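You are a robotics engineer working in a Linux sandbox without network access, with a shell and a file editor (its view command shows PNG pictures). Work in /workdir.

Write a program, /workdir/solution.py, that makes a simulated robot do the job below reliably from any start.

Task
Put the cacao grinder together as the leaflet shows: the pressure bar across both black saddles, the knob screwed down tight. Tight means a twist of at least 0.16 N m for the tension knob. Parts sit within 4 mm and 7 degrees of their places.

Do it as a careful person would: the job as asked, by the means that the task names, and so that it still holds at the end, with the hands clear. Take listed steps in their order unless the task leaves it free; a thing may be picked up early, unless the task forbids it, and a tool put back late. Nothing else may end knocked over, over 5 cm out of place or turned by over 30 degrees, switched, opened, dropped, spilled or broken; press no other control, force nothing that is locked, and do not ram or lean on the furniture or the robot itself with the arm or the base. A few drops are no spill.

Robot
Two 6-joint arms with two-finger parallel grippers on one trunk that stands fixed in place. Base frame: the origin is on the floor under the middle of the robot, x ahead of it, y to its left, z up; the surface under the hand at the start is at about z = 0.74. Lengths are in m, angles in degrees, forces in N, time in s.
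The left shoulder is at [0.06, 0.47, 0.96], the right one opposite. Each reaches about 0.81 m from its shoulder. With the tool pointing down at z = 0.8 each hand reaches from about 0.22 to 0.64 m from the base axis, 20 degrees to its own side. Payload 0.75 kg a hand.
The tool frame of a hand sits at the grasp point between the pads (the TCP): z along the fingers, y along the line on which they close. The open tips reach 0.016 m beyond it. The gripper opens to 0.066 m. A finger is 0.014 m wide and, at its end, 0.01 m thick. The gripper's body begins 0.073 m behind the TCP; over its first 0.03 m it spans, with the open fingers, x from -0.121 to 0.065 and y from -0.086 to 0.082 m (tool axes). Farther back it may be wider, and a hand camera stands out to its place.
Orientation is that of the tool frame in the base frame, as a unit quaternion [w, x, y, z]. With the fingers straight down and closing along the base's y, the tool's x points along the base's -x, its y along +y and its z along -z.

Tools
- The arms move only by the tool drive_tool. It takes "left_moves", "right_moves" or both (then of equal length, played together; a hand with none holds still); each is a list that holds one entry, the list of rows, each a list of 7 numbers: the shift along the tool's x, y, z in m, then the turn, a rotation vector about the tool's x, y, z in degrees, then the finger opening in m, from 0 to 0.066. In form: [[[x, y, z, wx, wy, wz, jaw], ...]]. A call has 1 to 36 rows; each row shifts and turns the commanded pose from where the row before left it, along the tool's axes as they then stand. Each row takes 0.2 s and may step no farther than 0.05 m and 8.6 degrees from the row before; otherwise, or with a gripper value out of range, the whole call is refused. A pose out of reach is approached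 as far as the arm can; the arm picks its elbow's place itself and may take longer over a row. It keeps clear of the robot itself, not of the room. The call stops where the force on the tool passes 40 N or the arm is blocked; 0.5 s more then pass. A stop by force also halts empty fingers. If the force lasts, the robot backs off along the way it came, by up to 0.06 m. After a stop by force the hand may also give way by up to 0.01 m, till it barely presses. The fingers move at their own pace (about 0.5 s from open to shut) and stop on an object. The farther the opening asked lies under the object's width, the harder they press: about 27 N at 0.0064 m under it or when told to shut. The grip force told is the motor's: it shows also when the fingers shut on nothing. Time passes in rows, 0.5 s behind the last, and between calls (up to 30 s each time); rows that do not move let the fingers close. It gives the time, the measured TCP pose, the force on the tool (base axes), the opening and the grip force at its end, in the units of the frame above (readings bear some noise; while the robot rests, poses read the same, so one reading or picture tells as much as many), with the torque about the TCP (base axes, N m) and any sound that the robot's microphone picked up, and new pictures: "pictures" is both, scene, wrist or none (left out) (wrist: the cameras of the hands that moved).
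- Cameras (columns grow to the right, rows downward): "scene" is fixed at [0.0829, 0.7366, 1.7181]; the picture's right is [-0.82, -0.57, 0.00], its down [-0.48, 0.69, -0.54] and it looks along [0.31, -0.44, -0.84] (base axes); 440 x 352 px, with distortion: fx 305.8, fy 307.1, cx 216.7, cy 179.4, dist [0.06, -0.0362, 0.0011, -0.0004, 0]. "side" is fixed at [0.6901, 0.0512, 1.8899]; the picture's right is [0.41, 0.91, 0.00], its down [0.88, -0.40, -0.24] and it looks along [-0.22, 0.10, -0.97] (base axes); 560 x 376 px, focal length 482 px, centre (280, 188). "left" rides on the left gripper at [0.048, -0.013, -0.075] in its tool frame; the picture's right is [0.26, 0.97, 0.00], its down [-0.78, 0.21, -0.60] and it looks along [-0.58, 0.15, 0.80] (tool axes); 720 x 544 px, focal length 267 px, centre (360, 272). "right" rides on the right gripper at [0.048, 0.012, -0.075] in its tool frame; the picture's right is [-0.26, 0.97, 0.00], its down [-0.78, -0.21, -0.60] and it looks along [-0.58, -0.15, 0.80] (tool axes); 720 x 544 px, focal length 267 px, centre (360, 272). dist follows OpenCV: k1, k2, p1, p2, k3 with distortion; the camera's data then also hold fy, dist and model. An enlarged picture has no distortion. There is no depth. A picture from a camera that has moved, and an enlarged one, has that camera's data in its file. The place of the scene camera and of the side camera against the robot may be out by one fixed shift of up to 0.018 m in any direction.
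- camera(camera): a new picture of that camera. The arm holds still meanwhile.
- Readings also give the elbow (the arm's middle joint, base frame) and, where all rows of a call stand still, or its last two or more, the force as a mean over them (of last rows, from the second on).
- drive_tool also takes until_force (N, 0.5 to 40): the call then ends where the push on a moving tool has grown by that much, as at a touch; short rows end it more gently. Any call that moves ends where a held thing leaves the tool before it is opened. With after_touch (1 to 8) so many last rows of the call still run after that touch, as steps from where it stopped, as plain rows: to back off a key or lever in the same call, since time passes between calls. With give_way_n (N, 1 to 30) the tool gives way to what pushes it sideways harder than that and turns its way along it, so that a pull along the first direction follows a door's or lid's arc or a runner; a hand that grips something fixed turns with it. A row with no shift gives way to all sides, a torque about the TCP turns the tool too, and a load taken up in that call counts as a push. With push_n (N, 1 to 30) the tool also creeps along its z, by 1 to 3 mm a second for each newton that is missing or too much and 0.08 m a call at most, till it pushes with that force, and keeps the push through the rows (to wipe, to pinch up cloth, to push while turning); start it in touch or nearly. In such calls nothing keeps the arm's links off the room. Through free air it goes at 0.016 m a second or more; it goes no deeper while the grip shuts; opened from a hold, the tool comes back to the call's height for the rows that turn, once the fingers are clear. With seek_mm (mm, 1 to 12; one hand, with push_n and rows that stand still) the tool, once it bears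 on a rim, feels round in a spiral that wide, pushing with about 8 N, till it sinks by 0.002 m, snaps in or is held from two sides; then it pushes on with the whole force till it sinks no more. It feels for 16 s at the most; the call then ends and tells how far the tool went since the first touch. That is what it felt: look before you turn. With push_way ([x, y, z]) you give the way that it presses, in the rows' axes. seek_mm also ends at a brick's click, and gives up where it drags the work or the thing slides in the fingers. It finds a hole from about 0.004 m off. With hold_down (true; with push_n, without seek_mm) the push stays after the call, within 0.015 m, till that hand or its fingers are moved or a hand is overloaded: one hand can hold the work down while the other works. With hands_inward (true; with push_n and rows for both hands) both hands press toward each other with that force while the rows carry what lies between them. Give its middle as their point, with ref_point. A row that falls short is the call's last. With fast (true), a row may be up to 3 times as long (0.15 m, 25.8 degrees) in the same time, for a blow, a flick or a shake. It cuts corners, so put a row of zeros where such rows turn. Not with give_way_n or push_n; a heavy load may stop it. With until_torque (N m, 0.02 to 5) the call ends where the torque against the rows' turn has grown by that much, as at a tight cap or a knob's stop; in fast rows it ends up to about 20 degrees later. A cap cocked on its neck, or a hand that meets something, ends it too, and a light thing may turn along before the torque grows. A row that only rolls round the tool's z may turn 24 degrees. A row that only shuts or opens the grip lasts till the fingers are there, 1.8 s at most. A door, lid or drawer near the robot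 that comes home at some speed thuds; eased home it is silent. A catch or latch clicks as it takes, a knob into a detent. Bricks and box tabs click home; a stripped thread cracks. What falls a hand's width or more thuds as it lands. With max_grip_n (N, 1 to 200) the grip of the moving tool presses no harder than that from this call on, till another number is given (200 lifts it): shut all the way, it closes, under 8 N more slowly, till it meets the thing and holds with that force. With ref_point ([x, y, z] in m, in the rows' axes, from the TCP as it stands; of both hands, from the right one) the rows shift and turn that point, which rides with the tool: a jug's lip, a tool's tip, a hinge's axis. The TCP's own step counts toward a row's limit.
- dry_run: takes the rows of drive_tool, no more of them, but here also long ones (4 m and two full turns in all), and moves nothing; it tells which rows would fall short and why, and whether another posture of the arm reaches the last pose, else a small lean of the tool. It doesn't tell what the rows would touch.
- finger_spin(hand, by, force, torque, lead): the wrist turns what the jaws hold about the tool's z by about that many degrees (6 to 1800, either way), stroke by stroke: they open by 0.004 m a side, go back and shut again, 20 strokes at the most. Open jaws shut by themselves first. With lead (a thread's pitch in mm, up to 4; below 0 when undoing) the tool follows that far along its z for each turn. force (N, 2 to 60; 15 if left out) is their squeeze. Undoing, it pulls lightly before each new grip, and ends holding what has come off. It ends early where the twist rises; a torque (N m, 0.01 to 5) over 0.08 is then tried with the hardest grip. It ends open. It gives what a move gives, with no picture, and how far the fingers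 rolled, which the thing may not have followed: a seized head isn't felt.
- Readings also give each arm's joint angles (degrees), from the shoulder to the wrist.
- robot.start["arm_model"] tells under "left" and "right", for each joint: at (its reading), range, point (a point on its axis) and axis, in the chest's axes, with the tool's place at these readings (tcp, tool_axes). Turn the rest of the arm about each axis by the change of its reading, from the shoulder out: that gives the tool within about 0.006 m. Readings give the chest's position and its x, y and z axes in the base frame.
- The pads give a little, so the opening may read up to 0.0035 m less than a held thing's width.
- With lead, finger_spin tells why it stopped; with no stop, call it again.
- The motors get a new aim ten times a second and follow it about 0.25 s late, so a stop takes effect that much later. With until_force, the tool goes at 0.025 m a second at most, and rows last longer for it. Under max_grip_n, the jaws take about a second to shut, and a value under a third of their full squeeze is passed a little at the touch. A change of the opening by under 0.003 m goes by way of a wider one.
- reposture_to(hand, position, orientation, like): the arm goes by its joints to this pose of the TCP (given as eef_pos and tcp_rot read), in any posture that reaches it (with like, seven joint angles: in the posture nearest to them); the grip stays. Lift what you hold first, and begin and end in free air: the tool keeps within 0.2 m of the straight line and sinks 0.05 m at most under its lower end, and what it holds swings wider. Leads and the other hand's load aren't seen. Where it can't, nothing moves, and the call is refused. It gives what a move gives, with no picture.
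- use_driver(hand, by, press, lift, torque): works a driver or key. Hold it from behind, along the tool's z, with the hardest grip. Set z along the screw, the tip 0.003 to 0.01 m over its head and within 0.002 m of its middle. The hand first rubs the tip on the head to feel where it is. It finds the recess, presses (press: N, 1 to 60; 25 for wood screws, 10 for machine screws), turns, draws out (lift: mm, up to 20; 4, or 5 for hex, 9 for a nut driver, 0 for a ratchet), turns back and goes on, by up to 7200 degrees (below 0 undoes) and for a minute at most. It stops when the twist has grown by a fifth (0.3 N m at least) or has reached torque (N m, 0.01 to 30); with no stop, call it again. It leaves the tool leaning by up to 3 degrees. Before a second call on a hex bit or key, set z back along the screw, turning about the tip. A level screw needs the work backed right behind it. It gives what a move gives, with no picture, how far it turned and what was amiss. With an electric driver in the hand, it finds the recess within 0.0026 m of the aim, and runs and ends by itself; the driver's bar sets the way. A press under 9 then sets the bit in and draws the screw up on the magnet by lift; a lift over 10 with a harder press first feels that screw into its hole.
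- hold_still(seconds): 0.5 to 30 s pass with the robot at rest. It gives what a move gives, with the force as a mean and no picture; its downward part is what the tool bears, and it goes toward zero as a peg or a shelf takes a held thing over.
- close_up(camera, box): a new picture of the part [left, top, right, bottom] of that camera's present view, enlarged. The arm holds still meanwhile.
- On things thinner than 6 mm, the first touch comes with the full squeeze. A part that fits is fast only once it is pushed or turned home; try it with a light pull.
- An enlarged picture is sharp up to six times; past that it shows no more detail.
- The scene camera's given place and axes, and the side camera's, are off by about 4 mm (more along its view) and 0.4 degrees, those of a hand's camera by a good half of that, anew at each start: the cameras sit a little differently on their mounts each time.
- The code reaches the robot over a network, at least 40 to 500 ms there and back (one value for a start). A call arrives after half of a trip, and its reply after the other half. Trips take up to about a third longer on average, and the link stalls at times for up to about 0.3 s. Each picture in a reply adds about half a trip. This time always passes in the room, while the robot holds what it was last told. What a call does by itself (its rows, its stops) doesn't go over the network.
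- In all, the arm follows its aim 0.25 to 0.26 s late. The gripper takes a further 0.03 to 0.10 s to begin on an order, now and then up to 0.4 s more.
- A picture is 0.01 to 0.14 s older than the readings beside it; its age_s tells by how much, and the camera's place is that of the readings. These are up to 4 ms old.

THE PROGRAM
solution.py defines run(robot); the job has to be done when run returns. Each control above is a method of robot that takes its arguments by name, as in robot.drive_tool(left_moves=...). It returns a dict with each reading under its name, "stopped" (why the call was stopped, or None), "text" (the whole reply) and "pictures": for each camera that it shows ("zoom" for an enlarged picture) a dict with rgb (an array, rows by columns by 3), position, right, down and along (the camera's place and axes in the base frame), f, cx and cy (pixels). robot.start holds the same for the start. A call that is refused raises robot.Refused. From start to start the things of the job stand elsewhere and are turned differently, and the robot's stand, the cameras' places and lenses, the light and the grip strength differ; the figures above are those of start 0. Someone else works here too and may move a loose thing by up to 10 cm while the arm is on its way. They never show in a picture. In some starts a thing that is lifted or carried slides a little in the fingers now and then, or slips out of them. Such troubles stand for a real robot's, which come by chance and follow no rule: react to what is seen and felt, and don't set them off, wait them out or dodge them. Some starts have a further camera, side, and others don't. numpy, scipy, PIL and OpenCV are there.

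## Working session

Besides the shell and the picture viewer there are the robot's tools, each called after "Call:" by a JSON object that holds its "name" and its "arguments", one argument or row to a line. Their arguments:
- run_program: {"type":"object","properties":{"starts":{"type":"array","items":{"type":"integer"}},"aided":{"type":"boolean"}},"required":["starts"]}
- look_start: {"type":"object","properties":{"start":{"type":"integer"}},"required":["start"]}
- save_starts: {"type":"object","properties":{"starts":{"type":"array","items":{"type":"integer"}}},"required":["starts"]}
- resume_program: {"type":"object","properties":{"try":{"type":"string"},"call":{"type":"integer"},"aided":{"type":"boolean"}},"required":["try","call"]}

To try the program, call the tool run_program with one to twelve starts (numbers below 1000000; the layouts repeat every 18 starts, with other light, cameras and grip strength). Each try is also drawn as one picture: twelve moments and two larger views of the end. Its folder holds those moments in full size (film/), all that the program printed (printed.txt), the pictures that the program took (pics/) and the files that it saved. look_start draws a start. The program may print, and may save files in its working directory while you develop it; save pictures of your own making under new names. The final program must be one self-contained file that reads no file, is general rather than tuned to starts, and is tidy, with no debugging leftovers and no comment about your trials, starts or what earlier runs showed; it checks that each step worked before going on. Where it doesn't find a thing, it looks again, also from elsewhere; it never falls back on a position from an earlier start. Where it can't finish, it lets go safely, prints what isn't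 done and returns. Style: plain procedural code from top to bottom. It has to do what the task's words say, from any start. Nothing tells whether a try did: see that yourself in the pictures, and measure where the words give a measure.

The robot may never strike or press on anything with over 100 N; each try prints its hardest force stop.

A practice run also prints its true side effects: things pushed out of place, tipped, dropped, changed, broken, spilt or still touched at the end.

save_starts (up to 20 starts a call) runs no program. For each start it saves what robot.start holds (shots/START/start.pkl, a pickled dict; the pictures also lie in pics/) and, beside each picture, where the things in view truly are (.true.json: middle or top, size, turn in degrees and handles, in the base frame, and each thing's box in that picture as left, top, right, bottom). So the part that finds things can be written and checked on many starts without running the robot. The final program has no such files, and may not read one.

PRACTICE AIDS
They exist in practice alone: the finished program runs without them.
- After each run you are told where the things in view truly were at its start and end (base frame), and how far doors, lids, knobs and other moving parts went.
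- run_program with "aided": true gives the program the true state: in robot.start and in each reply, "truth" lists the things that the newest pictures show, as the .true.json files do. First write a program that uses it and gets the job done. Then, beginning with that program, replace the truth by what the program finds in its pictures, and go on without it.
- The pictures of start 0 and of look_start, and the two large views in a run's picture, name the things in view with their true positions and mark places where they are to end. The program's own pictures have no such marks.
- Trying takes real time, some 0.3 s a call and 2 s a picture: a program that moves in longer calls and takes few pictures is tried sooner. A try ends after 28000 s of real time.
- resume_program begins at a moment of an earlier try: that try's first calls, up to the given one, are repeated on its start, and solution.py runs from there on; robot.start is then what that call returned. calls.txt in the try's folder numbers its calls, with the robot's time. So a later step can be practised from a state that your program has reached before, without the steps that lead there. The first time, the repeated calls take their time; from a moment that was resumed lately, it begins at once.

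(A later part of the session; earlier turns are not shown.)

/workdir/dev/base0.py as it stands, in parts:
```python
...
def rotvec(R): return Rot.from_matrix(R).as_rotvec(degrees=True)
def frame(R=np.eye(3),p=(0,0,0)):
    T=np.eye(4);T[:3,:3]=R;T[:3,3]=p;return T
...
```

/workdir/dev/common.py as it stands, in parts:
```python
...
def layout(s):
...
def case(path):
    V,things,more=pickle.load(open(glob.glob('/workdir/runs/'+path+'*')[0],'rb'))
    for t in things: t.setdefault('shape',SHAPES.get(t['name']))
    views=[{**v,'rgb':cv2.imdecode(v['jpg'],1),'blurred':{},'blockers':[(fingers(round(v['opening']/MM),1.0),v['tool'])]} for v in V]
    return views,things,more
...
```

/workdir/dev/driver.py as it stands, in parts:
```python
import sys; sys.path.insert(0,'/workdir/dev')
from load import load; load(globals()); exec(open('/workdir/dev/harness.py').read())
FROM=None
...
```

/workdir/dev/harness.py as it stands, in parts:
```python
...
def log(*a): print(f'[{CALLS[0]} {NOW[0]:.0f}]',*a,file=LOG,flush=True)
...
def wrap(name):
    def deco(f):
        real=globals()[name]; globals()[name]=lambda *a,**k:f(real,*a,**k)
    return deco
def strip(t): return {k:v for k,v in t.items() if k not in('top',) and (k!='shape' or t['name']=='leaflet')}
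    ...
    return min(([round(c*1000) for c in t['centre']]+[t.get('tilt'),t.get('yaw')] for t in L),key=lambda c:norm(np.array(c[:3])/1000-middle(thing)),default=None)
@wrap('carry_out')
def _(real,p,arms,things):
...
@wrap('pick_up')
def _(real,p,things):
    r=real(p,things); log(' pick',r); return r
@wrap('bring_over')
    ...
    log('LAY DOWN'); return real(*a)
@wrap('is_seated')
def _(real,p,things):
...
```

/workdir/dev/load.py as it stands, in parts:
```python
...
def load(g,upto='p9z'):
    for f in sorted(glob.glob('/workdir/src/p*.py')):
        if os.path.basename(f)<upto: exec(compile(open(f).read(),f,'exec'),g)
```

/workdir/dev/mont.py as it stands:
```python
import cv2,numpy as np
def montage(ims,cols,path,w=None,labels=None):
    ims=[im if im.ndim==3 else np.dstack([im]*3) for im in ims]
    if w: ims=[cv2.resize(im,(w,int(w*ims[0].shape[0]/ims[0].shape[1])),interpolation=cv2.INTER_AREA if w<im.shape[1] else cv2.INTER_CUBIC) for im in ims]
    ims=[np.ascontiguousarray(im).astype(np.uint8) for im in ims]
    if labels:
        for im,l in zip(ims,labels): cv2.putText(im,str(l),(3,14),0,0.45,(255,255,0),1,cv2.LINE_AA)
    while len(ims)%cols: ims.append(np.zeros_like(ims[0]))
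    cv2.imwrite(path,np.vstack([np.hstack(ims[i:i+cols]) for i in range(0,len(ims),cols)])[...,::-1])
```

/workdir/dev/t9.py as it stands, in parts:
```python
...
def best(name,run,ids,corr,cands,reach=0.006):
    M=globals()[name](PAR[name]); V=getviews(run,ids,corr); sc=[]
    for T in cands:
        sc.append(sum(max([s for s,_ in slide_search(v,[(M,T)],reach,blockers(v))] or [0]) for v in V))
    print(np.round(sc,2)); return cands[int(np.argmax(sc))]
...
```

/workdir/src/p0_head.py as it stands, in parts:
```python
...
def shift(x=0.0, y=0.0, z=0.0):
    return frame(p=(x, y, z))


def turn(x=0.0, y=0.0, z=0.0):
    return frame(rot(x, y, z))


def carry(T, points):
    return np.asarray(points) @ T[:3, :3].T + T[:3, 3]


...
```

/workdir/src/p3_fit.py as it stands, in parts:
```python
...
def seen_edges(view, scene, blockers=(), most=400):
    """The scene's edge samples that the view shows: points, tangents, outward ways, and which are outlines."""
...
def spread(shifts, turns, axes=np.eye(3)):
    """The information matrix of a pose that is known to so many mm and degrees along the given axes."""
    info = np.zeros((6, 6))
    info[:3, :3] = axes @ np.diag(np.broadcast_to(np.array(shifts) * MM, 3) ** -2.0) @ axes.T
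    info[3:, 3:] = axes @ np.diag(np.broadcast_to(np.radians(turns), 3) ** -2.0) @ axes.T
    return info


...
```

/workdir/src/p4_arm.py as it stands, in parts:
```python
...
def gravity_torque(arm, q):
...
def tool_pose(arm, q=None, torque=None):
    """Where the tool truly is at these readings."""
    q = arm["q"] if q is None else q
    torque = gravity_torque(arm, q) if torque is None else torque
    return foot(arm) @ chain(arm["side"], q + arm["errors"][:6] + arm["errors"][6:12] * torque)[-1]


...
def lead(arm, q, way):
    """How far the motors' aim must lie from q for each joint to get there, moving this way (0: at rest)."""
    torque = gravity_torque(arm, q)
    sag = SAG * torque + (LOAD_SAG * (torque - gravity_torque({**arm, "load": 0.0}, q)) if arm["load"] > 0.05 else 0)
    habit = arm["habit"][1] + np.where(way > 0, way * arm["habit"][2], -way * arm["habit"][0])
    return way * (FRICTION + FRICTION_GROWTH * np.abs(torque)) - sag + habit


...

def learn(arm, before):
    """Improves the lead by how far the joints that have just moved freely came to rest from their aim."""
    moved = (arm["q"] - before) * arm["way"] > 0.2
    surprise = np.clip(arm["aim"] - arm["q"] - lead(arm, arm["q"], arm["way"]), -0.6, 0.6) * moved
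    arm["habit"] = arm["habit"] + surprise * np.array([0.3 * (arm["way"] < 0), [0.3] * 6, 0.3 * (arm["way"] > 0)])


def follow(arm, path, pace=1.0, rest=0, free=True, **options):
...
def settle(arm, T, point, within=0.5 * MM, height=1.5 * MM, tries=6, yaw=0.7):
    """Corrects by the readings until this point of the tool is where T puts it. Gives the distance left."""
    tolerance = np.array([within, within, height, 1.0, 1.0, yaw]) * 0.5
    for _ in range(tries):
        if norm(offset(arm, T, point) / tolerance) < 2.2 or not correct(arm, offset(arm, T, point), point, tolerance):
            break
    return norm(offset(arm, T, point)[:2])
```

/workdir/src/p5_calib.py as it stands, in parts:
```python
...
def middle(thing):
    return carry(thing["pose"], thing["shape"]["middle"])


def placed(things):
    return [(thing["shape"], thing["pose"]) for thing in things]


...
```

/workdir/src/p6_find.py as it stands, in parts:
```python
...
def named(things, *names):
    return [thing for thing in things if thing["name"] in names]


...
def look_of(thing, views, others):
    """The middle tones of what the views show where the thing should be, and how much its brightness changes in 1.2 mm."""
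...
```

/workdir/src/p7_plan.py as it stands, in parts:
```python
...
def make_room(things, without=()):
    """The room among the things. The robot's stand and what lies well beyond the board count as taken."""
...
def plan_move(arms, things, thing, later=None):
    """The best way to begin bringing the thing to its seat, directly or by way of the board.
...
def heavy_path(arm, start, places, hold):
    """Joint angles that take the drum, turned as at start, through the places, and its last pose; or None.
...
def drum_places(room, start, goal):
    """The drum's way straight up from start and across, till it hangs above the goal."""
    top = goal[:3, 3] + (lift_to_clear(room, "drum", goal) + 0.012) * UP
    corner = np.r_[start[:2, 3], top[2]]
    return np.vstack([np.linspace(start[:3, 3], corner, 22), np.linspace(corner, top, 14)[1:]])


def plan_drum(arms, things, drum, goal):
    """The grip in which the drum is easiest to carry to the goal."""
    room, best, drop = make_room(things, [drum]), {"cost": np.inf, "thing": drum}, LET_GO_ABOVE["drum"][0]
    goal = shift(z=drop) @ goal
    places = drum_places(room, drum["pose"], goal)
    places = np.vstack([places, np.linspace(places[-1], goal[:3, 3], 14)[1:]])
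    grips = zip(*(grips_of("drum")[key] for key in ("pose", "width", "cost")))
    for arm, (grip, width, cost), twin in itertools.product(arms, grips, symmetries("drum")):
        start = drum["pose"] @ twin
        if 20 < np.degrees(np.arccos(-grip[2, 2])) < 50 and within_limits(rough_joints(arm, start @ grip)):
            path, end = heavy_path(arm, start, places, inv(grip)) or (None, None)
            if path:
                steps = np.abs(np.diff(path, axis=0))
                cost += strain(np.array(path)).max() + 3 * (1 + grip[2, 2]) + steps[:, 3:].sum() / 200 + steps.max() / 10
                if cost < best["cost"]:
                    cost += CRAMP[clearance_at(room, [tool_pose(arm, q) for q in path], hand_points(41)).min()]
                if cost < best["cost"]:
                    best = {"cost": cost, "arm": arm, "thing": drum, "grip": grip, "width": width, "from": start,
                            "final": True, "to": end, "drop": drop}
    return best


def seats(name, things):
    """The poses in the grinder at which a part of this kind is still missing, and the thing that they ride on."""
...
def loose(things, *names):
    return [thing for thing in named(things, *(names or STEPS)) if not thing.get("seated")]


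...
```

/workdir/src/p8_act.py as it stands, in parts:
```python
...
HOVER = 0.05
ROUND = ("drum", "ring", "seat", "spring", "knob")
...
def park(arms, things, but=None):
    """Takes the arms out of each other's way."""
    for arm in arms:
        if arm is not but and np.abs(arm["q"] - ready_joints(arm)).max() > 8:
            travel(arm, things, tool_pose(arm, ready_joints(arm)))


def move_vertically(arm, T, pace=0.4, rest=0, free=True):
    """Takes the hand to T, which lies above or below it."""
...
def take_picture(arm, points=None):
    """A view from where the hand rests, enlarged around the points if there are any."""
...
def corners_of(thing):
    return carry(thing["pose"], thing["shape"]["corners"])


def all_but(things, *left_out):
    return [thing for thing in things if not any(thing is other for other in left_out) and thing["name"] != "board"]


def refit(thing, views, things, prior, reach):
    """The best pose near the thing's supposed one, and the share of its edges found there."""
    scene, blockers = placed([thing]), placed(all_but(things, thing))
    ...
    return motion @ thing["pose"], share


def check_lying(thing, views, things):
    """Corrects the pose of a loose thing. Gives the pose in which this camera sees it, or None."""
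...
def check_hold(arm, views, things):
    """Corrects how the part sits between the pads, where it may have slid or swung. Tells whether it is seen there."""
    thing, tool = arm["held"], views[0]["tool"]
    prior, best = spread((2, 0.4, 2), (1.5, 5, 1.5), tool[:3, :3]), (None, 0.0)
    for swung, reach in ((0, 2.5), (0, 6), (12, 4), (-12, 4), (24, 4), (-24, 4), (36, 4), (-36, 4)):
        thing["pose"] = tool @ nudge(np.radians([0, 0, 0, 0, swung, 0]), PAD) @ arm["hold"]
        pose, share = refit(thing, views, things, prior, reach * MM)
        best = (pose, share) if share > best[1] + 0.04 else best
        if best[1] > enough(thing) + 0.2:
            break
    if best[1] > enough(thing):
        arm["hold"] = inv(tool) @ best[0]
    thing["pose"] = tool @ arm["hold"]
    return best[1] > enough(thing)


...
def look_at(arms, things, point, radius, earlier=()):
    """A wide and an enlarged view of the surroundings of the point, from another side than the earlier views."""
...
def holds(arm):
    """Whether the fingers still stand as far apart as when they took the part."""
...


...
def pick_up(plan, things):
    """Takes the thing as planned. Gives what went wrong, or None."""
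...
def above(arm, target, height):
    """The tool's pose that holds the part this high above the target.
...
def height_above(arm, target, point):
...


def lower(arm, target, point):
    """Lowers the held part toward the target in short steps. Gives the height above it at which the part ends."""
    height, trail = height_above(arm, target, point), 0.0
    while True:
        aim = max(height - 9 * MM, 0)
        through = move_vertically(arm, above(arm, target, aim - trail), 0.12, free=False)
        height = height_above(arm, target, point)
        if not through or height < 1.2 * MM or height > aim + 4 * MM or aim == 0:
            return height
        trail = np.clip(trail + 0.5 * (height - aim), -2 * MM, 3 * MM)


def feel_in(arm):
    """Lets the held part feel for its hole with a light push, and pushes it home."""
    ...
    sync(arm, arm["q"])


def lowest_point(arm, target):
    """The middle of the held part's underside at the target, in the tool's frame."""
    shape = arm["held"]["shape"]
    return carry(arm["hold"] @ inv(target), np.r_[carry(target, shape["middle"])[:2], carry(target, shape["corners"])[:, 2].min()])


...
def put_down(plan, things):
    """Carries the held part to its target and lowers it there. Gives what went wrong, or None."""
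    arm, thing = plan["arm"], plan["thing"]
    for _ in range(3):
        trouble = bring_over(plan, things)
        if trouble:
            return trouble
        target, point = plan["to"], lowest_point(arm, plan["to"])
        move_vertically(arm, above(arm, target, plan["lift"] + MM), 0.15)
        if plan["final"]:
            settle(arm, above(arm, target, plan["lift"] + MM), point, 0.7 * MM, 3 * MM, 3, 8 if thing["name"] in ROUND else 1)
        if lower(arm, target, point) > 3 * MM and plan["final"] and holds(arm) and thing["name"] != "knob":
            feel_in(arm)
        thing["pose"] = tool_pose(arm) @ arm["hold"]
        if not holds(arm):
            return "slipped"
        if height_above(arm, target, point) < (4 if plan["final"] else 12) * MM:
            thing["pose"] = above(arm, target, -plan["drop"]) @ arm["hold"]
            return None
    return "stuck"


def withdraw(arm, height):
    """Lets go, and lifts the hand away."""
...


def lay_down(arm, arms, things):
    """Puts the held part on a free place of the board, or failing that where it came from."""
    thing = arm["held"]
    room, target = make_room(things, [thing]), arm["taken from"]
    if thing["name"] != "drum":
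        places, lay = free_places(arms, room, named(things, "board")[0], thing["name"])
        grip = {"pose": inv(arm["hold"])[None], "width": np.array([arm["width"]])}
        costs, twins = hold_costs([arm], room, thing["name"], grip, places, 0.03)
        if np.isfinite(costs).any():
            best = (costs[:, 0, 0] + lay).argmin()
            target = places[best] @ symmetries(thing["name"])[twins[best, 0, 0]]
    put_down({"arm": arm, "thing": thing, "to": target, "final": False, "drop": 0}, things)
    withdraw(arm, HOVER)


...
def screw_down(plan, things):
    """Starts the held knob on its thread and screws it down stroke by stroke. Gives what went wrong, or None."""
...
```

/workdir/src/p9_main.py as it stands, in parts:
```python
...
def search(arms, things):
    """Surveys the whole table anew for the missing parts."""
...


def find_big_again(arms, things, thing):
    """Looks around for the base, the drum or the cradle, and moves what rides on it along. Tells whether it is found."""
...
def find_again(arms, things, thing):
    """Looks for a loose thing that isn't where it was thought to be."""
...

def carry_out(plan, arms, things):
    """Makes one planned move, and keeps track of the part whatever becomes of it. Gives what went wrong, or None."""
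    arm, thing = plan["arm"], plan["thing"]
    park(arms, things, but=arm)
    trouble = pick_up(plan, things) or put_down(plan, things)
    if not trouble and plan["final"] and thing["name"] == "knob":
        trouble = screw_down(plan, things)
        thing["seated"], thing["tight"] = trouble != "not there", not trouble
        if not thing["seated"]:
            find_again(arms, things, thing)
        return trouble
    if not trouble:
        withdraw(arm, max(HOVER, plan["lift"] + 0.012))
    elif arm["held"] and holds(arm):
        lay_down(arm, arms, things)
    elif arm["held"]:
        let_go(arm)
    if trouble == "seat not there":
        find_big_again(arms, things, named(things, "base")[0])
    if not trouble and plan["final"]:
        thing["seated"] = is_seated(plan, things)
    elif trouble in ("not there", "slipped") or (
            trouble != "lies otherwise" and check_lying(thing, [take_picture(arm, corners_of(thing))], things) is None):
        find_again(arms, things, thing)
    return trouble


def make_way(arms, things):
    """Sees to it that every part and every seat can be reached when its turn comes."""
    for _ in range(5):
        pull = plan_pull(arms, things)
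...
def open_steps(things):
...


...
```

```bash
cd /workdir; ls runs/035_start0 | head -20; cat > dev/d3.py <<'E'
from common import *
for s in range(18):
    arms,things=layout(s); drum=named(things,'drum')[0]; t=time.time()
    p=plan_move(arms,things,drum)
    if not np.isfinite(p['cost']): print(s,'none'); continue
    room=make_room(things,[drum]); goal=p['to']; places=drum_places(room,p['from'],goal); places=np.vstack([places, np.linspace(places[-1], goal[:3, 3], 14)[1:]])
    path,_=heavy_path(p['arm'],p['from'],places,inv(p['grip'])); path=np.array(path); a={**p['arm'],'load':0.93}
    print(s,round(p['cost'],1),'tilt',round(np.degrees(np.arccos(-p['grip'][2,2]))),'q top',path[34].round(),'q end',path[-1].round(),'min elbow',path[:,2].min().round(),'torque top/end',round(gravity_torque(a,path[34])[1],1),round(gravity_torque(a,path[-1])[1],1),round(time.time()-t,1))
E
cd dev; python3 d3.py
```

```text
calls.txt
cases
cp
film
film.png
log.txt
ov
pics
printed.txt
solution.py
0 2.9 tilt 45 q top [  1.  38.  52.  43. 107.  79.] q end [ 0. 39. 79. 45. 79. 67.] min elbow 52.0 torque top/end 12.0 11.8 15.9
1 2.8 tilt 30 q top [ 24.  33.  53.  25.  86. -73.] q end [ 26.  34.  80.  28.  54. -73.] min elbow 53.0 torque top/end 12.6 12.5 15.6
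2 2.4 tilt 30 q top [ 39.  40.  40. -28. 105.  92.] q end [ 39.  41.  68. -28.  78. 102.] min elbow 40.0 torque top/end 12.6 12.5 15.9
3 2.2 tilt 30 q top [ 28.  18.  77.  24.  70. -61.] q end [ 28.  27.  93.  32.  49. -75.] min elbow 77.0 torque top/end 11.1 11.4 13.6
4 2.5 tilt 45 q top [ 15.  42.  44.  37. 106.  76.] q end [14. 44. 69. 36. 83. 62.] min elbow 44.0 torque top/end 12.6 12.4 12.5
5 3.0 tilt 45 q top [13. 36. 56. 44. 95. 88.] q end [14. 37. 83. 50. 67. 76.] min elbow 56.0 torque top/end 12.2 12.0 12.9
6 2.7 tilt 45 q top [ 39.  16.  87. -47.  73. -93.] q end [ 39.  28.  99. -56.  58. -73.] min elbow 87.0 torque top/end 10.3 10.8 13.3
7 2.7 tilt 45 q top [  8.  43.  41.  46.  78. 107.] q end [ 9. 45. 67. 53. 54. 92.] min elbow 41.0 torque top/end 13.9 13.9 10.1
8 3.4 tilt 45 q top [ 36.  38.  52. -45. 110. -68.] q end [ 37.  39.  79. -47.  81. -57.] min elbow 52.0 torque top/end 11.9 11.7 12.1
9 2.4 tilt 45 q top [ 18.  47.  36.  43. 103.  86.] q end [17. 49. 60. 42. 82. 69.] min elbow 36.0 torque top/end 13.2 13.1 17.4
10 2.7 tilt 45 q top [23. 39. 49. 45. 84. 99.] q end [24. 40. 77. 52. 56. 86.] min elbow 49.0 torque top/end 13.2 13.0 12.7
11 2.5 tilt 30 q top [ 39.  21.  73.  10.  59. -15.] q end [ 39.  29.  89.  14.  35. -21.] min elbow 73.0 torque top/end 12.0 12.3 12.3
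12 3.6 tilt 45 q top [  4.  38.  52.  41. 109.  73.] q end [ 3. 39. 79. 43. 81. 62.] min elbow 52.0 torque top/end 12.0 11.7 12.8
13 2.0 tilt 30 q top [ 13.  19.  75.  32.  90. -93.] q end [  13.   28.   91.   35.   69. -106.] min elbow 75.0 torque top/end 10.4 10.8 14.9
14 2.6 tilt 45 q top [ 37.  45.  40. -43. 102. -90.] q end [ 38.  46.  66. -45.  78. -75.] min elbow 40.0 torque top/end 13.0 12.9 10.4
15 2.6 tilt 30 q top [ 43.  31.  57. -33.  89.  86.] q end [ 42.  37.  75. -35.  68.  98.] min elbow 57.0 torque top/end 12.2 12.3 13.2
16 2.4 tilt 30 q top [ 34.  42.  37. -34. 101.  78.] q end [ 34.  43.  62. -35.  77.  91.] min elbow 37.0 torque top/end 13.0 13.1 9.8
17 2.5 tilt 45 q top [19. 44. 42. 45. 99. 91.] q end [19. 45. 67. 47. 76. 76.] min elbow 42.0 torque top/end 13.0 12.9 17.3
```

```bash
cd /workdir; grep -h -B4 -A2 "felt" runs/035_start[046]/log.txt | grep "lower\|felt\|STOPPED" | cut -c1-120; cat > dev/s2.py <<'E'
from common import *
# share for present / absent parts in the pictures taken after seating
for run in sys.argv[1:]:
  A=pickle.load(open(sorted(glob.glob(f'/workdir/runs/{run}/cp/*.pkl'))[0],'rb'))[0]
  for f in sorted(glob.glob(f'/workdir/runs/{run}/cases/*_seated_*')):
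    views,things,more=case(f[14:]); x=things[more['index']]; x['seated']=True
    for v in views: v['arm']=A[v['hand']=='right']
    def test(t):
        pose,share=refit(t,views,things,spread(2,3),3*MM); n=len(seen_edges(views[0],placed([t]),placed(all_but(things,t))+views[0]['blockers'],100)[0])
        lk=look_of({**t,'pose':pose},views,all_but(things,t)); ok=t['name'] in LOOKS and (LOOKS[t['name']][0]<lk[:3]).all() and (lk[:3]<LOOKS[t['name']][1]).all()
        return f"{t['name']} {share:.2f} n={n} {lk.round(2)} {ok}"
    nxt=open_steps(things)[0]; y=loose(things,nxt)[0]; a=test(x); y['pose']=seats(nxt,things)[0][0]
    print(a,' | absent',test(y))
E
cd dev; python3 s2.py 035_start0 035_start4 035_start6
```

```text
[475 1011]   lower [ 0.7  1.2 26.3 -0.1 -0.2  0. ] F [9.2, -2.7, 3.0]
[476 1024] STOPPED drive_tool stopped in row 2 (left hand): it sank and bears again, or is held from two sides; the comm
[477 1026]   felt [ 3.2 -0.3 -3.  -0.4 -1.3  0. ] w 17.3
[128 280]   lower [ 0.8  0.7 82.3  0.1 -0.2 -0. ] F [2.6, 0.1, -2.5]
[130 296]   felt [ 0.5  0.6  2.   0.5  0.3 -0. ] w 31.3
[208 467]   lower [ 4.3 -1.8 41.7 -0.4 -1.1 -0.1] F [10.5, -6.8, 10.3]
[209 482] STOPPED drive_tool stopped in row 2 (left hand): it sank and bears again, or is held from two sides; the comma
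[210 483]   felt [12.2 -1.3 35.7 -0.5 -1.7 -1.4] w 50.8
[220 504]   lower [ 0.5  1.  31.1 -0.1 -0.1 -0.1] F [-8.9, 7.6, -2.1]
[221 517] STOPPED drive_tool stopped in row 2 (left hand): the force on the tool passed its limit at 40 N (the readings 
[222 518]   felt [ 3.2 -0.5 -1.  -0.2 -0.7  1.7] w 50.8
[436 953]   lower [ 1.6 -1.2  7.  -0.4 -0.4 -0.3] F [1.4, -0.6, 6.9]
[437 958] STOPPED drive_tool stopped in row 2 (left hand): it sank and bears again, or is held from two sides; the comma
[438 960]   felt [-0.2 -0.2 -0.9 -0.4  0.5  0.9] w 21.4
[198 476]   lower [ 3.1 -1.7 78.4 -0.1 -0.6 -0.3] F [2.3, -0.9, 4.9]
[199 486] STOPPED drive_tool stopped in row 2 (left hand): it sank and bears again, or is held from two sides; the comma
[200 487]   felt [ 2.9 -0.3 30.5 -0.9 -1.   0.1] w 45.5
[207 499]   lower [ 3.3 -3.3 76.5 -0.2 -0.7 -0.4] F [-0.1, -0.7, 3.3]
[208 509] STOPPED drive_tool stopped in row 2 (left hand): it sank and bears again, or is held from two sides; the comma
[209 510]   felt [ 3.5 -2.1 33.9 -0.1 -1.8  0.2] w 45.5
[217 523]   lower [ 2.8 -2.1 76.3 -0.2 -0.7  0. ] F [2.2, -1.0, 4.3]
[219 542]   felt [ 2.2  0.1  2.5 -0.4 -1.9  0.3] w 45.5
[271 658]   lower [ 2.1 -0.4  3.  -0.1 -0.6 -0.1] F [3.8, 2.2, 11.7]
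[272 667] STOPPED drive_tool stopped in row 2 (left hand): it sank and bears again, or is held from two sides; the comma
[273 668]   felt [ 2.3  2.   0.7  0.9  0.1 -0.9] w 51.2
[544 1293]   lower [-0.3 -2.2 16.9 -0.2 -0.3 -0. ] F [5.0, 0.0, 5.4]
[545 1301] STOPPED drive_tool stopped in row 2 (left hand): it sank and bears again, or is held from two sides; the comm
[546 1302]   felt [ 0.1  0.1  0.9 -1.8 -0.8 -0. ] w 24.3
drum 0.88 n=100 [-0.36 -0.09 -0.15  0.17] False  | absent ring 0.62 n=100 [ 0.04 -0.02 -0.12  0.15] False
ring 0.89 n=100 [0.3  0.04 0.11 0.07] True  | absent cradle 0.18 n=100 [-0.14 -0.09 -0.18  0.22] False
cradle 0.68 n=100 [-0.39 -0.1  -3.14  0.04] False  | absent runner 0.33 n=100 [-0.72 -0.1  -0.34  0.14] True
runner 0.54 n=100 [-0.31 -0.12 -0.18  0.24] True  | absent runner 0.00 n=0 [0. 0. 0. 0.] True
runner 0.56 n=100 [-0.42 -0.13 -0.12  0.27] True  | absent saddle 0.00 n=0 [0. 0. 0. 0.] False
saddle 0.80 n=100 [-0.37 -0.1  -0.47  0.01] True  | absent saddle 0.00 n=0 [0. 0. 0. 0.] False
saddle 0.80 n=100 [-0.4  -0.11 -0.47  0.01] True  | absent scraper 0.00 n=0 [0. 0. 0. 0.] False
scraper 0.88 n=88 [-0.19 -1.86  5.55  0.01] True  | absent scraper 0.00 n=0 [0. 0. 0. 0.] False
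scraper 0.86 n=84 [-0.1  -1.82  5.43  0.01] True  | absent bar 0.00 n=0 [0. 0. 0. 0.] True
bar 0.71 n=100 [ 0.59 -0.12 -0.42  0.01] True  | absent seat 0.41 n=100 [ 0.31 -0.12 -0.43  0.23] False
seat 0.91 n=100 [-0.18  2.31  7.57  0.06] True  | absent spring 0.29 n=95 [-0.1   2.27  7.51  0.06] False
spring 0.68 n=97 [-0.23  0.    0.2   0.26] True  | absent seat 0.40 n=100 [-0.32  0.01  0.24  0.19] False
seat 0.92 n=100 [-0.14  2.35  7.58  0.03] True  | absent knob 0.26 n=100 [-0.29 -0.05  0.17  0.21] True
drum 0.76 n=100 [-0.33 -0.09 -0.2   0.13] False  | absent ring 0.61 n=100 [ 0.06 -0.04 -0.17  0.11] False
ring 0.91 n=100 [0.5  0.05 0.06 0.04] True  | absent cradle 0.19 n=100 [-0.05 -0.09 -0.19  0.24] False
cradle 0.64 n=100 [-0.15 -0.08 -3.14  0.05] False  | absent runner 0.28 n=100 [-0.54 -0.13 -0.42  0.11] True
runner 0.53 n=100 [-0.49 -0.13 -0.15  0.26] True  | absent runner 0.00 n=0 [0. 0. 0. 0.] True
runner 0.60 n=100 [-0.3  -0.12 -0.2   0.23] True  | absent saddle 0.00 n=0 [0. 0. 0. 0.] False
saddle 0.77 n=100 [-0.45 -0.1  -0.49  0.01] True  | absent saddle 0.00 n=0 [0. 0. 0. 0.] False
saddle 0.55 n=100 [-0.41 -0.09 -0.57  0.01] True  | absent scraper 0.22 n=80 [ 0.   -0.09 -0.29  0.22] False
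scraper 0.84 n=89 [-0.01 -1.81  5.33  0.01] True  | absent scraper 0.00 n=0 [0. 0. 0. 0.] False
scraper 0.80 n=91 [-0.01 -1.82  5.41  0.02] True  | absent bar 0.00 n=0 [0. 0. 0. 0.] True
bar 0.63 n=100 [ 0.5  -0.11 -0.41  0.01] True  | absent seat 0.29 n=100 [ 0.26 -0.1  -0.52  0.17] False
seat 0.89 n=100 [0.05 2.37 7.2  0.07] True  | absent spring 0.24 n=95 [0.   2.33 7.24 0.11] False
spring 0.62 n=100 [-0.57 -0.    0.2   0.31] True  | absent seat 0.36 n=100 [-0.5  -0.01  0.15  0.2 ] False
seat 0.91 n=100 [0.06 2.38 7.14 0.02] True  | absent knob 0.35 n=100 [-0.06 -0.07 -0.22  0.14] False
drum 0.74 n=100 [-0.12 -0.07  0.06  0.08] False  | absent ring 0.56 n=100 [0.14 0.02 0.04 0.07] True
ring 0.90 n=100 [0.45 0.04 0.06 0.03] True  | absent cradle 0.16 n=100 [-0.08 -0.09 -0.08  0.18] False
cradle 0.66 n=100 [-0.12 -0.07 -3.02  0.05] False  | absent runner 0.28 n=100 [-0.59 -0.14 -0.35  0.14] True
runner 0.59 n=100 [-0.28 -0.12 -0.07  0.26] True  | absent runner 0.00 n=0 [0. 0. 0. 0.] True
runner 0.63 n=100 [-0.24 -0.12 -0.11  0.23] True  | absent saddle 0.00 n=0 [0. 0. 0. 0.] False
saddle 0.83 n=97 [-0.48 -0.07 -0.32  0.01] True  | absent saddle 0.00 n=0 [0. 0. 0. 0.] False
saddle 0.82 n=100 [-0.32 -0.07 -0.33  0.01] True  | absent scraper 0.23 n=63 [ 0.02 -0.1  -0.18  0.18] False
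scraper 0.85 n=88 [-0.13 -1.81  5.67  0.01] True  | absent scraper 0.00 n=0 [0. 0. 0. 0.] False
scraper 0.85 n=84 [-0.09 -1.9   5.75  0.01] True  | absent bar 0.00 n=0 [0. 0. 0. 0.] True
bar 0.64 n=100 [ 0.49 -0.07 -0.38  0.01] True  | absent seat 0.38 n=100 [ 0.14 -0.06 -0.31  0.2 ] False
seat 0.89 n=100 [-0.    2.4   7.84  0.07] True  | absent spring 0.32 n=95 [-0.03  2.44  8.05  0.14] False
spring 0.62 n=98 [-0.56  0.01  0.29  0.31] True  | absent seat 0.26 n=100 [-0.43  0.01  0.31  0.21] False
seat 0.85 n=100 [-0.41  2.38  8.13  0.02] True  | absent knob 0.31 n=100 [-0.41 -0.11 -0.13  0.07] True
```

```bash
cd /workdir; sed -n '/PLAN cradle/,/DONE cradle/p' runs/035_start6/log.txt | cut -c1-150 | sed -n '1,200p' | grep -v "refit" | head -48; sed -n '/^\[192 .*PLAN runner/,/^\[210 /p' runs/035_start4/log.txt | cut -c1-150 | grep -v refit | tail -14
```

```text
[177 423] PLAN cradle left 0.9 final tilt 22 23 w 46 from [555.  81. 784.] to [515. 295. 876.] cpu 225
[179 439]   travel left True [-2.8  0.5 -1. ] [ 0.1  0.1 -0.1] q [  44.   51.   48.  -18.   66. -134.]
[180 439]   lying cradle [ 0.7 -0.   1.1] [ 0. -0.  0.] vs flat [ 0.  -0.   1.1] [ 0. -0.  0.] 0.7
[181 442]    vert z 828.7 [-2.  -0.2  1.6] F [3.5, -2.9, 4.1] w 54.4 lag [-0.   0.3 -1.6 -0.2  0.5  0. ]
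[183 445]   settle [-2.  -0.2  1.6] -> [-1.1  0.9 -4.1] [-0.1 -0.2 -0.1] 2
[184 448]    vert z 813.7 [-0.7  0.4  1. ] F [-13.3, 12.6, 5.3] w 54.4 lag [ 0.1  0.4 -1.6 -0.2  0.5  0.4]
[188 454]   settle [-0.7  0.4  2. ] -> [ 0.3 -1.3  2.2] [-0.5 -0.5 -0.8] 4
[189 455]   jaw 0 45.5 32.9
[190 459]    vert z 871.5 [-1.7 -0.5 -1.3] F [-2.1, 2.1, -7.5] w 45.5 lag [-0.1 -2.9 -1.9  0.1  0.5 -0.1]
[190 459]  pick None
[191 465]   travel left True [ 4.6 -1.8  0.8] [-0.  -0.1 -0.4] q [  26.   12.   89.  -13.   59. -153.]
[192 465]   hold change (tool axes) [1.4 0.1 0.5] [ 0.7 -0.  -0.8] True
[193 465]   carrier base [ 0.6 -0.2 -0.2] [-0.  -0.1 -0.1] True
[193 465]  over None
[194 470]    vert z 986.6 [ 2.9 -0.2  0.9] F [-3.2, 1.7, 0.2] w 45.5 lag [ 0.3 -0.4 -0.2 -0.5 -0.   1. ]
[197 474]   settle [ 2.9 -0.1  0.9] -> [-0.4 -0.6  0.5] [ 0.5 -0.1  0.2] 3
[198 476]    vert z 978.1 [ 2.6 -1.7  5.9] F [2.3, -0.9, 4.9] w 45.5 lag [ 0.1 -0.1 -0.2 -0.4 -0.2  0.8]
[198 476]   lower [ 3.1 -1.7 78.4 -0.1 -0.6 -0.3] F [2.3, -0.9, 4.9]
[199 486] STOPPED drive_tool stopped in row 2 (left hand): it sank and bears again, or is held from two sides; the commanded pose is now the measured 
[200 487]   felt [ 2.9 -0.3 30.5 -0.9 -1.   0.1] w 45.5
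[201 490]   travel left True [ 2.2 -2.   6.2] [-0.1 -0.5 -0.2] q [  26.   11.   90.  -12.   58. -154.]
[202 490]   hold change (tool axes) [ 0. -0.  0.] [-0.1 -0.   0. ] True
[203 490]   carrier base [-0.5  0.1 -1. ] [-0.  0. -0.] True
[203 490]  over None
[204 494]    vert z 985.6 [ 2.2 -1.9  5.1] F [1.7, -0.4, 4.5] w 45.5 lag [-0.  -0.2 -0.  -0.2 -0.4 -0.1]
[206 496]   settle [ 2.7 -2.2  5.1] -> [-0.4 -0.1 -0.6] [0.5 0.2 0.2] 2
[207 499]    vert z 976.1 [ 2.7 -3.2  5. ] F [-0.1, -0.7, 3.3] w 45.5 lag [-0.1 -0.2 -0.  -0.2 -0.3  0.4]
[207 499]   lower [ 3.3 -3.3 76.5 -0.2 -0.7 -0.4] F [-0.1, -0.7, 3.3]
[208 509] STOPPED drive_tool stopped in row 2 (left hand): it sank and bears again, or is held from two sides; the commanded pose is now the measured 
[209 510]   felt [ 3.5 -2.1 33.9 -0.1 -1.8  0.2] w 45.5
[210 513]   travel left True [ 0.3 -2.5  3.1] [-0.1 -0.6 -0.3] q [  26.   11.   91.  -12.   57. -154.]
[211 513]   hold change (tool axes) [-0.  0.  0.] [-0.  -0.1  0.1] True
[212 513]   carrier base [-0.  -0.2 -0.3] [-0.  -0.   0.1] True
[212 513]  over None
[213 517]    vert z 985.4 [ 3.  -2.9  3.6] F [2.3, -1.5, 3.4] w 45.5 lag [-0.  -0.3 -0.1 -0.1 -0.1  0. ]
[216 521]   settle [ 3.5 -3.2  3.6] -> [-0.4 -0.6 -0.1] [0.2 0.2 0. ] 3
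[217 523]    vert z 976.2 [ 2.2 -1.9  4.5] F [2.2, -1.0, 4.3] w 45.5 lag [-0.  -0.1 -0.3  0.1 -0.1 -0.3]
[217 523]   lower [ 2.8 -2.1 76.3 -0.2 -0.7  0. ] F [2.2, -1.0, 4.3]
[219 542]   felt [ 2.2  0.1  2.5 -0.4 -1.9  0.3] w 45.5
[220 543]   jaw 54.5 54.5 0.1
[221 546]    vert z 1007.2 [ 0.6 -1.9  0.3] F [-0.9, 0.4, -6.4] w 54.5 lag [ 0.1 -2.2 -1.  -0.   0.5 -0.3]
[222 548]   jaw 66.0 66.2 0.1
[223 548] DONE cradle  seated [512, 293, 874, 0, -89.0]
[199 443]   jaw 0 50.8 33.0
[200 446]    vert z 851.0 [-0.6 -1.1  0.5] F [-2.4, -0.3, -9.8] w 50.8 lag [-0.1 -1.6 -0.9 -0.1 -0.3 -0.1]
[200 446]  pick None
[201 456]   travel left True [-0.7 -2.1 -5.3] [-0.  -0.2 -0.1] q [ 36.  39.  56.  -8.  84. 120.]
[202 456]   hold change (tool axes) [-0.6  0.  -1.1] [ 0.1 -2.8  0.2] True
[203 456]   carrier cradle [-0.3  0.1  0.6] [-0.3 -0.2 -0.2] True
[203 456]  over None
[204 461]    vert z 925.8 [ 1.1 -1.4 -2.6] F [-7.3, 5.2, -3.2] w 50.8 lag [-0.1 -1.   0.1 -0.1 -0.4 -0.2]
[206 464]   settle [ 1.1 -1.4 -2.6] -> [-0.2 -0.3  0.5] [ 0.2 -0.1 -0. ] 2
[207 466]    vert z 917.3 [ 2.6 -1.4  3.9] F [4.2, -2.4, 3.6] w 50.8 lag [-0.1 -0.7  0.4  0.  -0.4 -0.2]
[208 467]    vert z 910.2 [ 3.9 -1.7  8.3] F [10.5, -6.8, 10.3] w 50.8 lag [-0.1 -0.5  0.8  0.2 -0.6 -0.1]
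[208 467]   lower [ 4.3 -1.8 41.7 -0.4 -1.1 -0.1] F [10.5, -6.8, 10.3]
[209 482] STOPPED drive_tool stopped in row 2 (left hand): it sank and bears again, or is held from two sides; the commanded pose is now the measured 
[210 483]   felt [12.2 -1.3 35.7 -0.5 -1.7 -1.4] w 50.8
```

```bash
cd /workdir; cat > dev/ed.py <<'E'
def sub(path, old, new, count=1):
    path='/workdir/'+path; s=open(path).read(); assert s.count(old)>=1,(path,old); open(path,'w').write(s.replace(old,new,count))
def fn(path, name, new):
    """replace the top-level function"""
    import re
    path='/workdir/'+path; s=open(path).read(); i=s.index('\ndef '+name+'(')+1
    m=re.compile(r'\n\n\n(?=\S)|\n\Z').search(s,i); open(path,'w').write(s[:i]+new.strip('\n')+s[m.start():])
E
cd dev; python3 - <<'E'
from ed import *
fn('src/p4_arm.py','learn','''
def learn(arm, before):
    """Improves the lead by how far from their aim the joints have come to rest, or have stayed stuck."""
    surprise = np.clip(arm["aim"] - arm["q"] - lead(arm, arm["q"], arm["way"]), -0.6, 0.6)
    surprise *= ((arm["q"] - before) * arm["way"] > 0.2) | (surprise * arm["way"] > 0)
    arm["habit"] = arm["habit"] + surprise * np.array([0.45 * (arm["way"] < 0), [0.15] * 6, 0.45 * (arm["way"] > 0)])
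''')
fn('src/p8_act.py','lower','''
def lower(arm, target, point):
    """Lowers the held part toward the target in short steps, till it is there or catches. Gives the height left."""
    heights, habit = [np.inf, height_above(arm, target, point)], arm["habit"]
    while True:
        aim = max(heights[-1] - 9 * MM, 0)
        through = move_vertically(arm, above(arm, target, aim), 0.12)
        heights.append(height_above(arm, target, point))
        if not through or heights[-1] < 1.2 * MM or aim == 0 and heights[-1] < 3 * MM or (
                heights[-2] - heights[-1] < 2 * MM or heights[-3] - heights[-1] < 9 * MM):
            arm["habit"] = habit
            return heights[-1]
''')
fn('src/p8_act.py','lowest_point','''
def work_in(arm, target, point):
    """Lowers the held part onto its seat, and lets it feel its way wherever it catches."""
    height = lower(arm, target, point)
    while height > 3 * MM and holds(arm):
        feel_in(arm)
        if not 3 * MM < height_above(arm, target, point) < height - 4 * MM:
            break
        height = lower(arm, target, point)


def lowest_point(arm, target):
    """The middle of the held part's underside at the target, in the tool's frame."""
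    shape = arm["held"]["shape"]
    return carry(arm["hold"] @ inv(target), np.r_[carry(target, shape["middle"])[:2], carry(target, shape["corners"])[:, 2].min()])
''')
sub('src/p8_act.py','''        move_vertically(arm, above(arm, target, plan["lift"] + MM), 0.15)
        if plan["final"]:
            settle(arm, above(arm, target, plan["lift"] + MM), point, 0.7 * MM, 3 * MM, 3, 8 if thing["name"] in ROUND else 1)
        if lower(arm, target, point) > 3 * MM and plan["final"] and holds(arm) and thing["name"] != "knob":
            feel_in(arm)
''','''        for height in (6 * MM, MM):
            move_vertically(arm, above(arm, target, plan["lift"] + height), 0.15)
        if plan["final"]:
            settle(arm, above(arm, target, plan["lift"] + MM), point, 0.7 * MM, 3 * MM, 3, 8 if thing["name"] in ROUND else 1)
        (work_in if plan["final"] and thing["name"] != "knob" else lower)(arm, target, point)
''')
sub('src/p8_act.py','''        best = (pose, share) if share > best[1] + 0.04 else best''','''        best = (pose, share) if share > best[1] + (0.08 if swung else 0.04) else best''')
sub('src/p8_act.py','''    put_down({"arm": arm, "thing": thing, "to": target, "final": False, "drop": 0}, things)
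''','''    if put_down({"arm": arm, "thing": thing, "to": target, "final": False, "drop": 0}, things) and holds(arm):
        held = tool_pose(arm) @ arm["hold"]
        beneath = shift(z=TABLE - carry(held, thing["shape"]["corners"])[:, 2].min()) @ held
        arm["outward"] = np.zeros(3)
        lower(arm, beneath, lowest_point(arm, beneath))
        thing["pose"] = tool_pose(arm) @ arm["hold"]
''')
sub('src/p7_plan.py','''steps[:, 3:].sum() / 200 + steps.max() / 10
''','''steps[:, 3:].sum() / 200 + steps.max() / 10
                cost += max(60 - min(q[2] for q in path), 0) / 12
''')
fn('src/p9_main.py','is_seated','''
def is_seated(arms, things, thing, goal, views):
    """Looks whether the part sits at the goal, from other sides too if these views don't show it there.

    If it is seen near the goal but out of place, that pose is kept."""
    before, thing["pose"], earlier = thing["pose"], goal, []
    for _ in range(3):
        views = views or look_at(arms, things, middle(thing), thing["shape"]["reach"] + 0.01, earlier)[1:]
        pose, share = refit(thing, views, things, spread(2, 3), 3 * MM) if views else (goal, 0)
        if share > {"ring": 0.72, "runner": 0.42}.get(thing["name"], 0.46):
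            if thing["name"] in ROUND + ("runner",):
                pose = pose @ turn(z=rotvec(inv(pose) @ goal)[2])
            distance, angle = gap(pose @ frame(p=thing["shape"]["middle"]), goal @ frame(p=thing["shape"]["middle"]))
            seated = distance < 4 * MM and angle < 7
            thing["pose"] = goal if seated and thing["name"] not in ("cradle", "runner") else pose
            return seated
        views, earlier = [], earlier + views
    thing["pose"] = before
    return None
''')
fn('src/p9_main.py','carry_out','''
def carry_out(plan, arms, things):
    """Makes one planned move, and keeps track of the part whatever becomes of it. Gives what went wrong, or None."""
    arm, thing = plan["arm"], plan["thing"]
    park(arms, things, but=arm)
    trouble = pick_up(plan, things) or put_down(plan, things)
    if not trouble and plan["final"] and thing["name"] == "knob":
        trouble = screw_down(plan, things)
        thing["seated"], thing["tight"] = trouble != "not there", not trouble
    elif not trouble:
        withdraw(arm, max(HOVER, plan["lift"] + 0.012))
    elif arm["held"] and holds(arm):
        lay_down(arm, arms, things)
    elif arm["held"]:
        withdraw(arm, HOVER)
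    if trouble == "seat not there":
        find_big_again(arms, things, named(things, "base")[0])
    if trouble == "lies otherwise" or thing.get("seated"):
        return trouble
    if plan["final"] and thing["name"] != "knob" and norm((thing["pose"] - plan["to"])[:2, 3]) < 0.02:
        goal, views = shift(z=-plan["drop"]) @ plan["to"], [] if trouble else [take_picture(arm, corners_of(thing))]
        found = thing["seated"] = is_seated(arms, things, thing, goal, views)
    elif trouble in ("not there", "slipped"):
        found = None
    else:
        found = check_lying(thing, [take_picture(arm, corners_of(thing))], things)
    if found is None:
        find_again(arms, things, thing)
    return trouble
''')
sub('dev/harness.py','''def _(real,p,things):
    x=p['thing']; r=real(p,things); v=LAST['view'];''','''def _(real,arms,things,x,goal,views):
    r=real(arms,things,x,goal,views); v=LAST['view']; log(' is_seated',r);''')
open('/workdir/dev/harness.py','a').write('''
MOVES=open('moves.pkl','wb')
@wrap('send')
def _(real,arm,aims,pace=1.0,rest=0,**k):
    before=arm['q']; r=real(arm,aims,pace,rest,**k)
    if len(aims) and r:
        import inspect as I; pickle.dump(dict(call=CALLS[0],hand=arm['hand'],before=before,q=arm['q'],aim=arm['aim'],prev=aims[-2] if len(aims)>1 else None,way=arm['way'],load=arm['load'],pace=pace,torque=gravity_torque(arm,arm['q']),bare=gravity_torque({**arm,'load':0.0},arm['q']),lead=lead(arm,arm['q'],arm['way']),stack=[f.function for f in I.stack(0)[1:9] if f.function not in('_','<lambda>')]),MOVES); MOVES.flush()
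    return r
''')
E
sed -i 's/for s in range(18)/for s in (2,4,7,9,14,16,17)/' d3.py; python3 d3.py
```

```text
2 3.6 tilt 45 q top [ 11.  39.  50.  48. 100.  82.] q end [11. 40. 77. 51. 73. 69.] min elbow 50.0 torque top/end 12.4 12.3 13.8
4 3.5 tilt 45 q top [ 14.  38.  53.  37. 100.  77.] q end [13. 39. 79. 40. 72. 65.] min elbow 53.0 torque top/end 12.3 11.9 14.5
7 4.2 tilt 45 q top [  9.  38.  50.  45.  71. 110.] q end [11. 39. 77. 54. 41. 98.] min elbow 50.0 torque top/end 13.7 13.6 10.2
9 3.3 tilt 30 q top [ 44.  35.  51. -32.  89.  79.] q end [ 44.  37.  75. -35.  62.  87.] min elbow 51.0 torque top/end 12.7 12.6 14.0
14 4.3 tilt 45 q top [ 37.  45.  40. -43. 102. -90.] q end [ 38.  46.  66. -45.  78. -75.] min elbow 40.0 torque top/end 13.0 12.9 11.9
16 3.9 tilt 30 q top [ 13.  37.  45.  27.  94. -84.] q end [ 13.  38.  72.  30.  66. -92.] min elbow 45.0 torque top/end 12.8 12.7 12.5
17 3.5 tilt 45 q top [19. 38. 52. 45. 92. 93.] q end [19. 39. 78. 51. 64. 80.] min elbow 52.0 torque top/end 12.7 12.5 14.5
```

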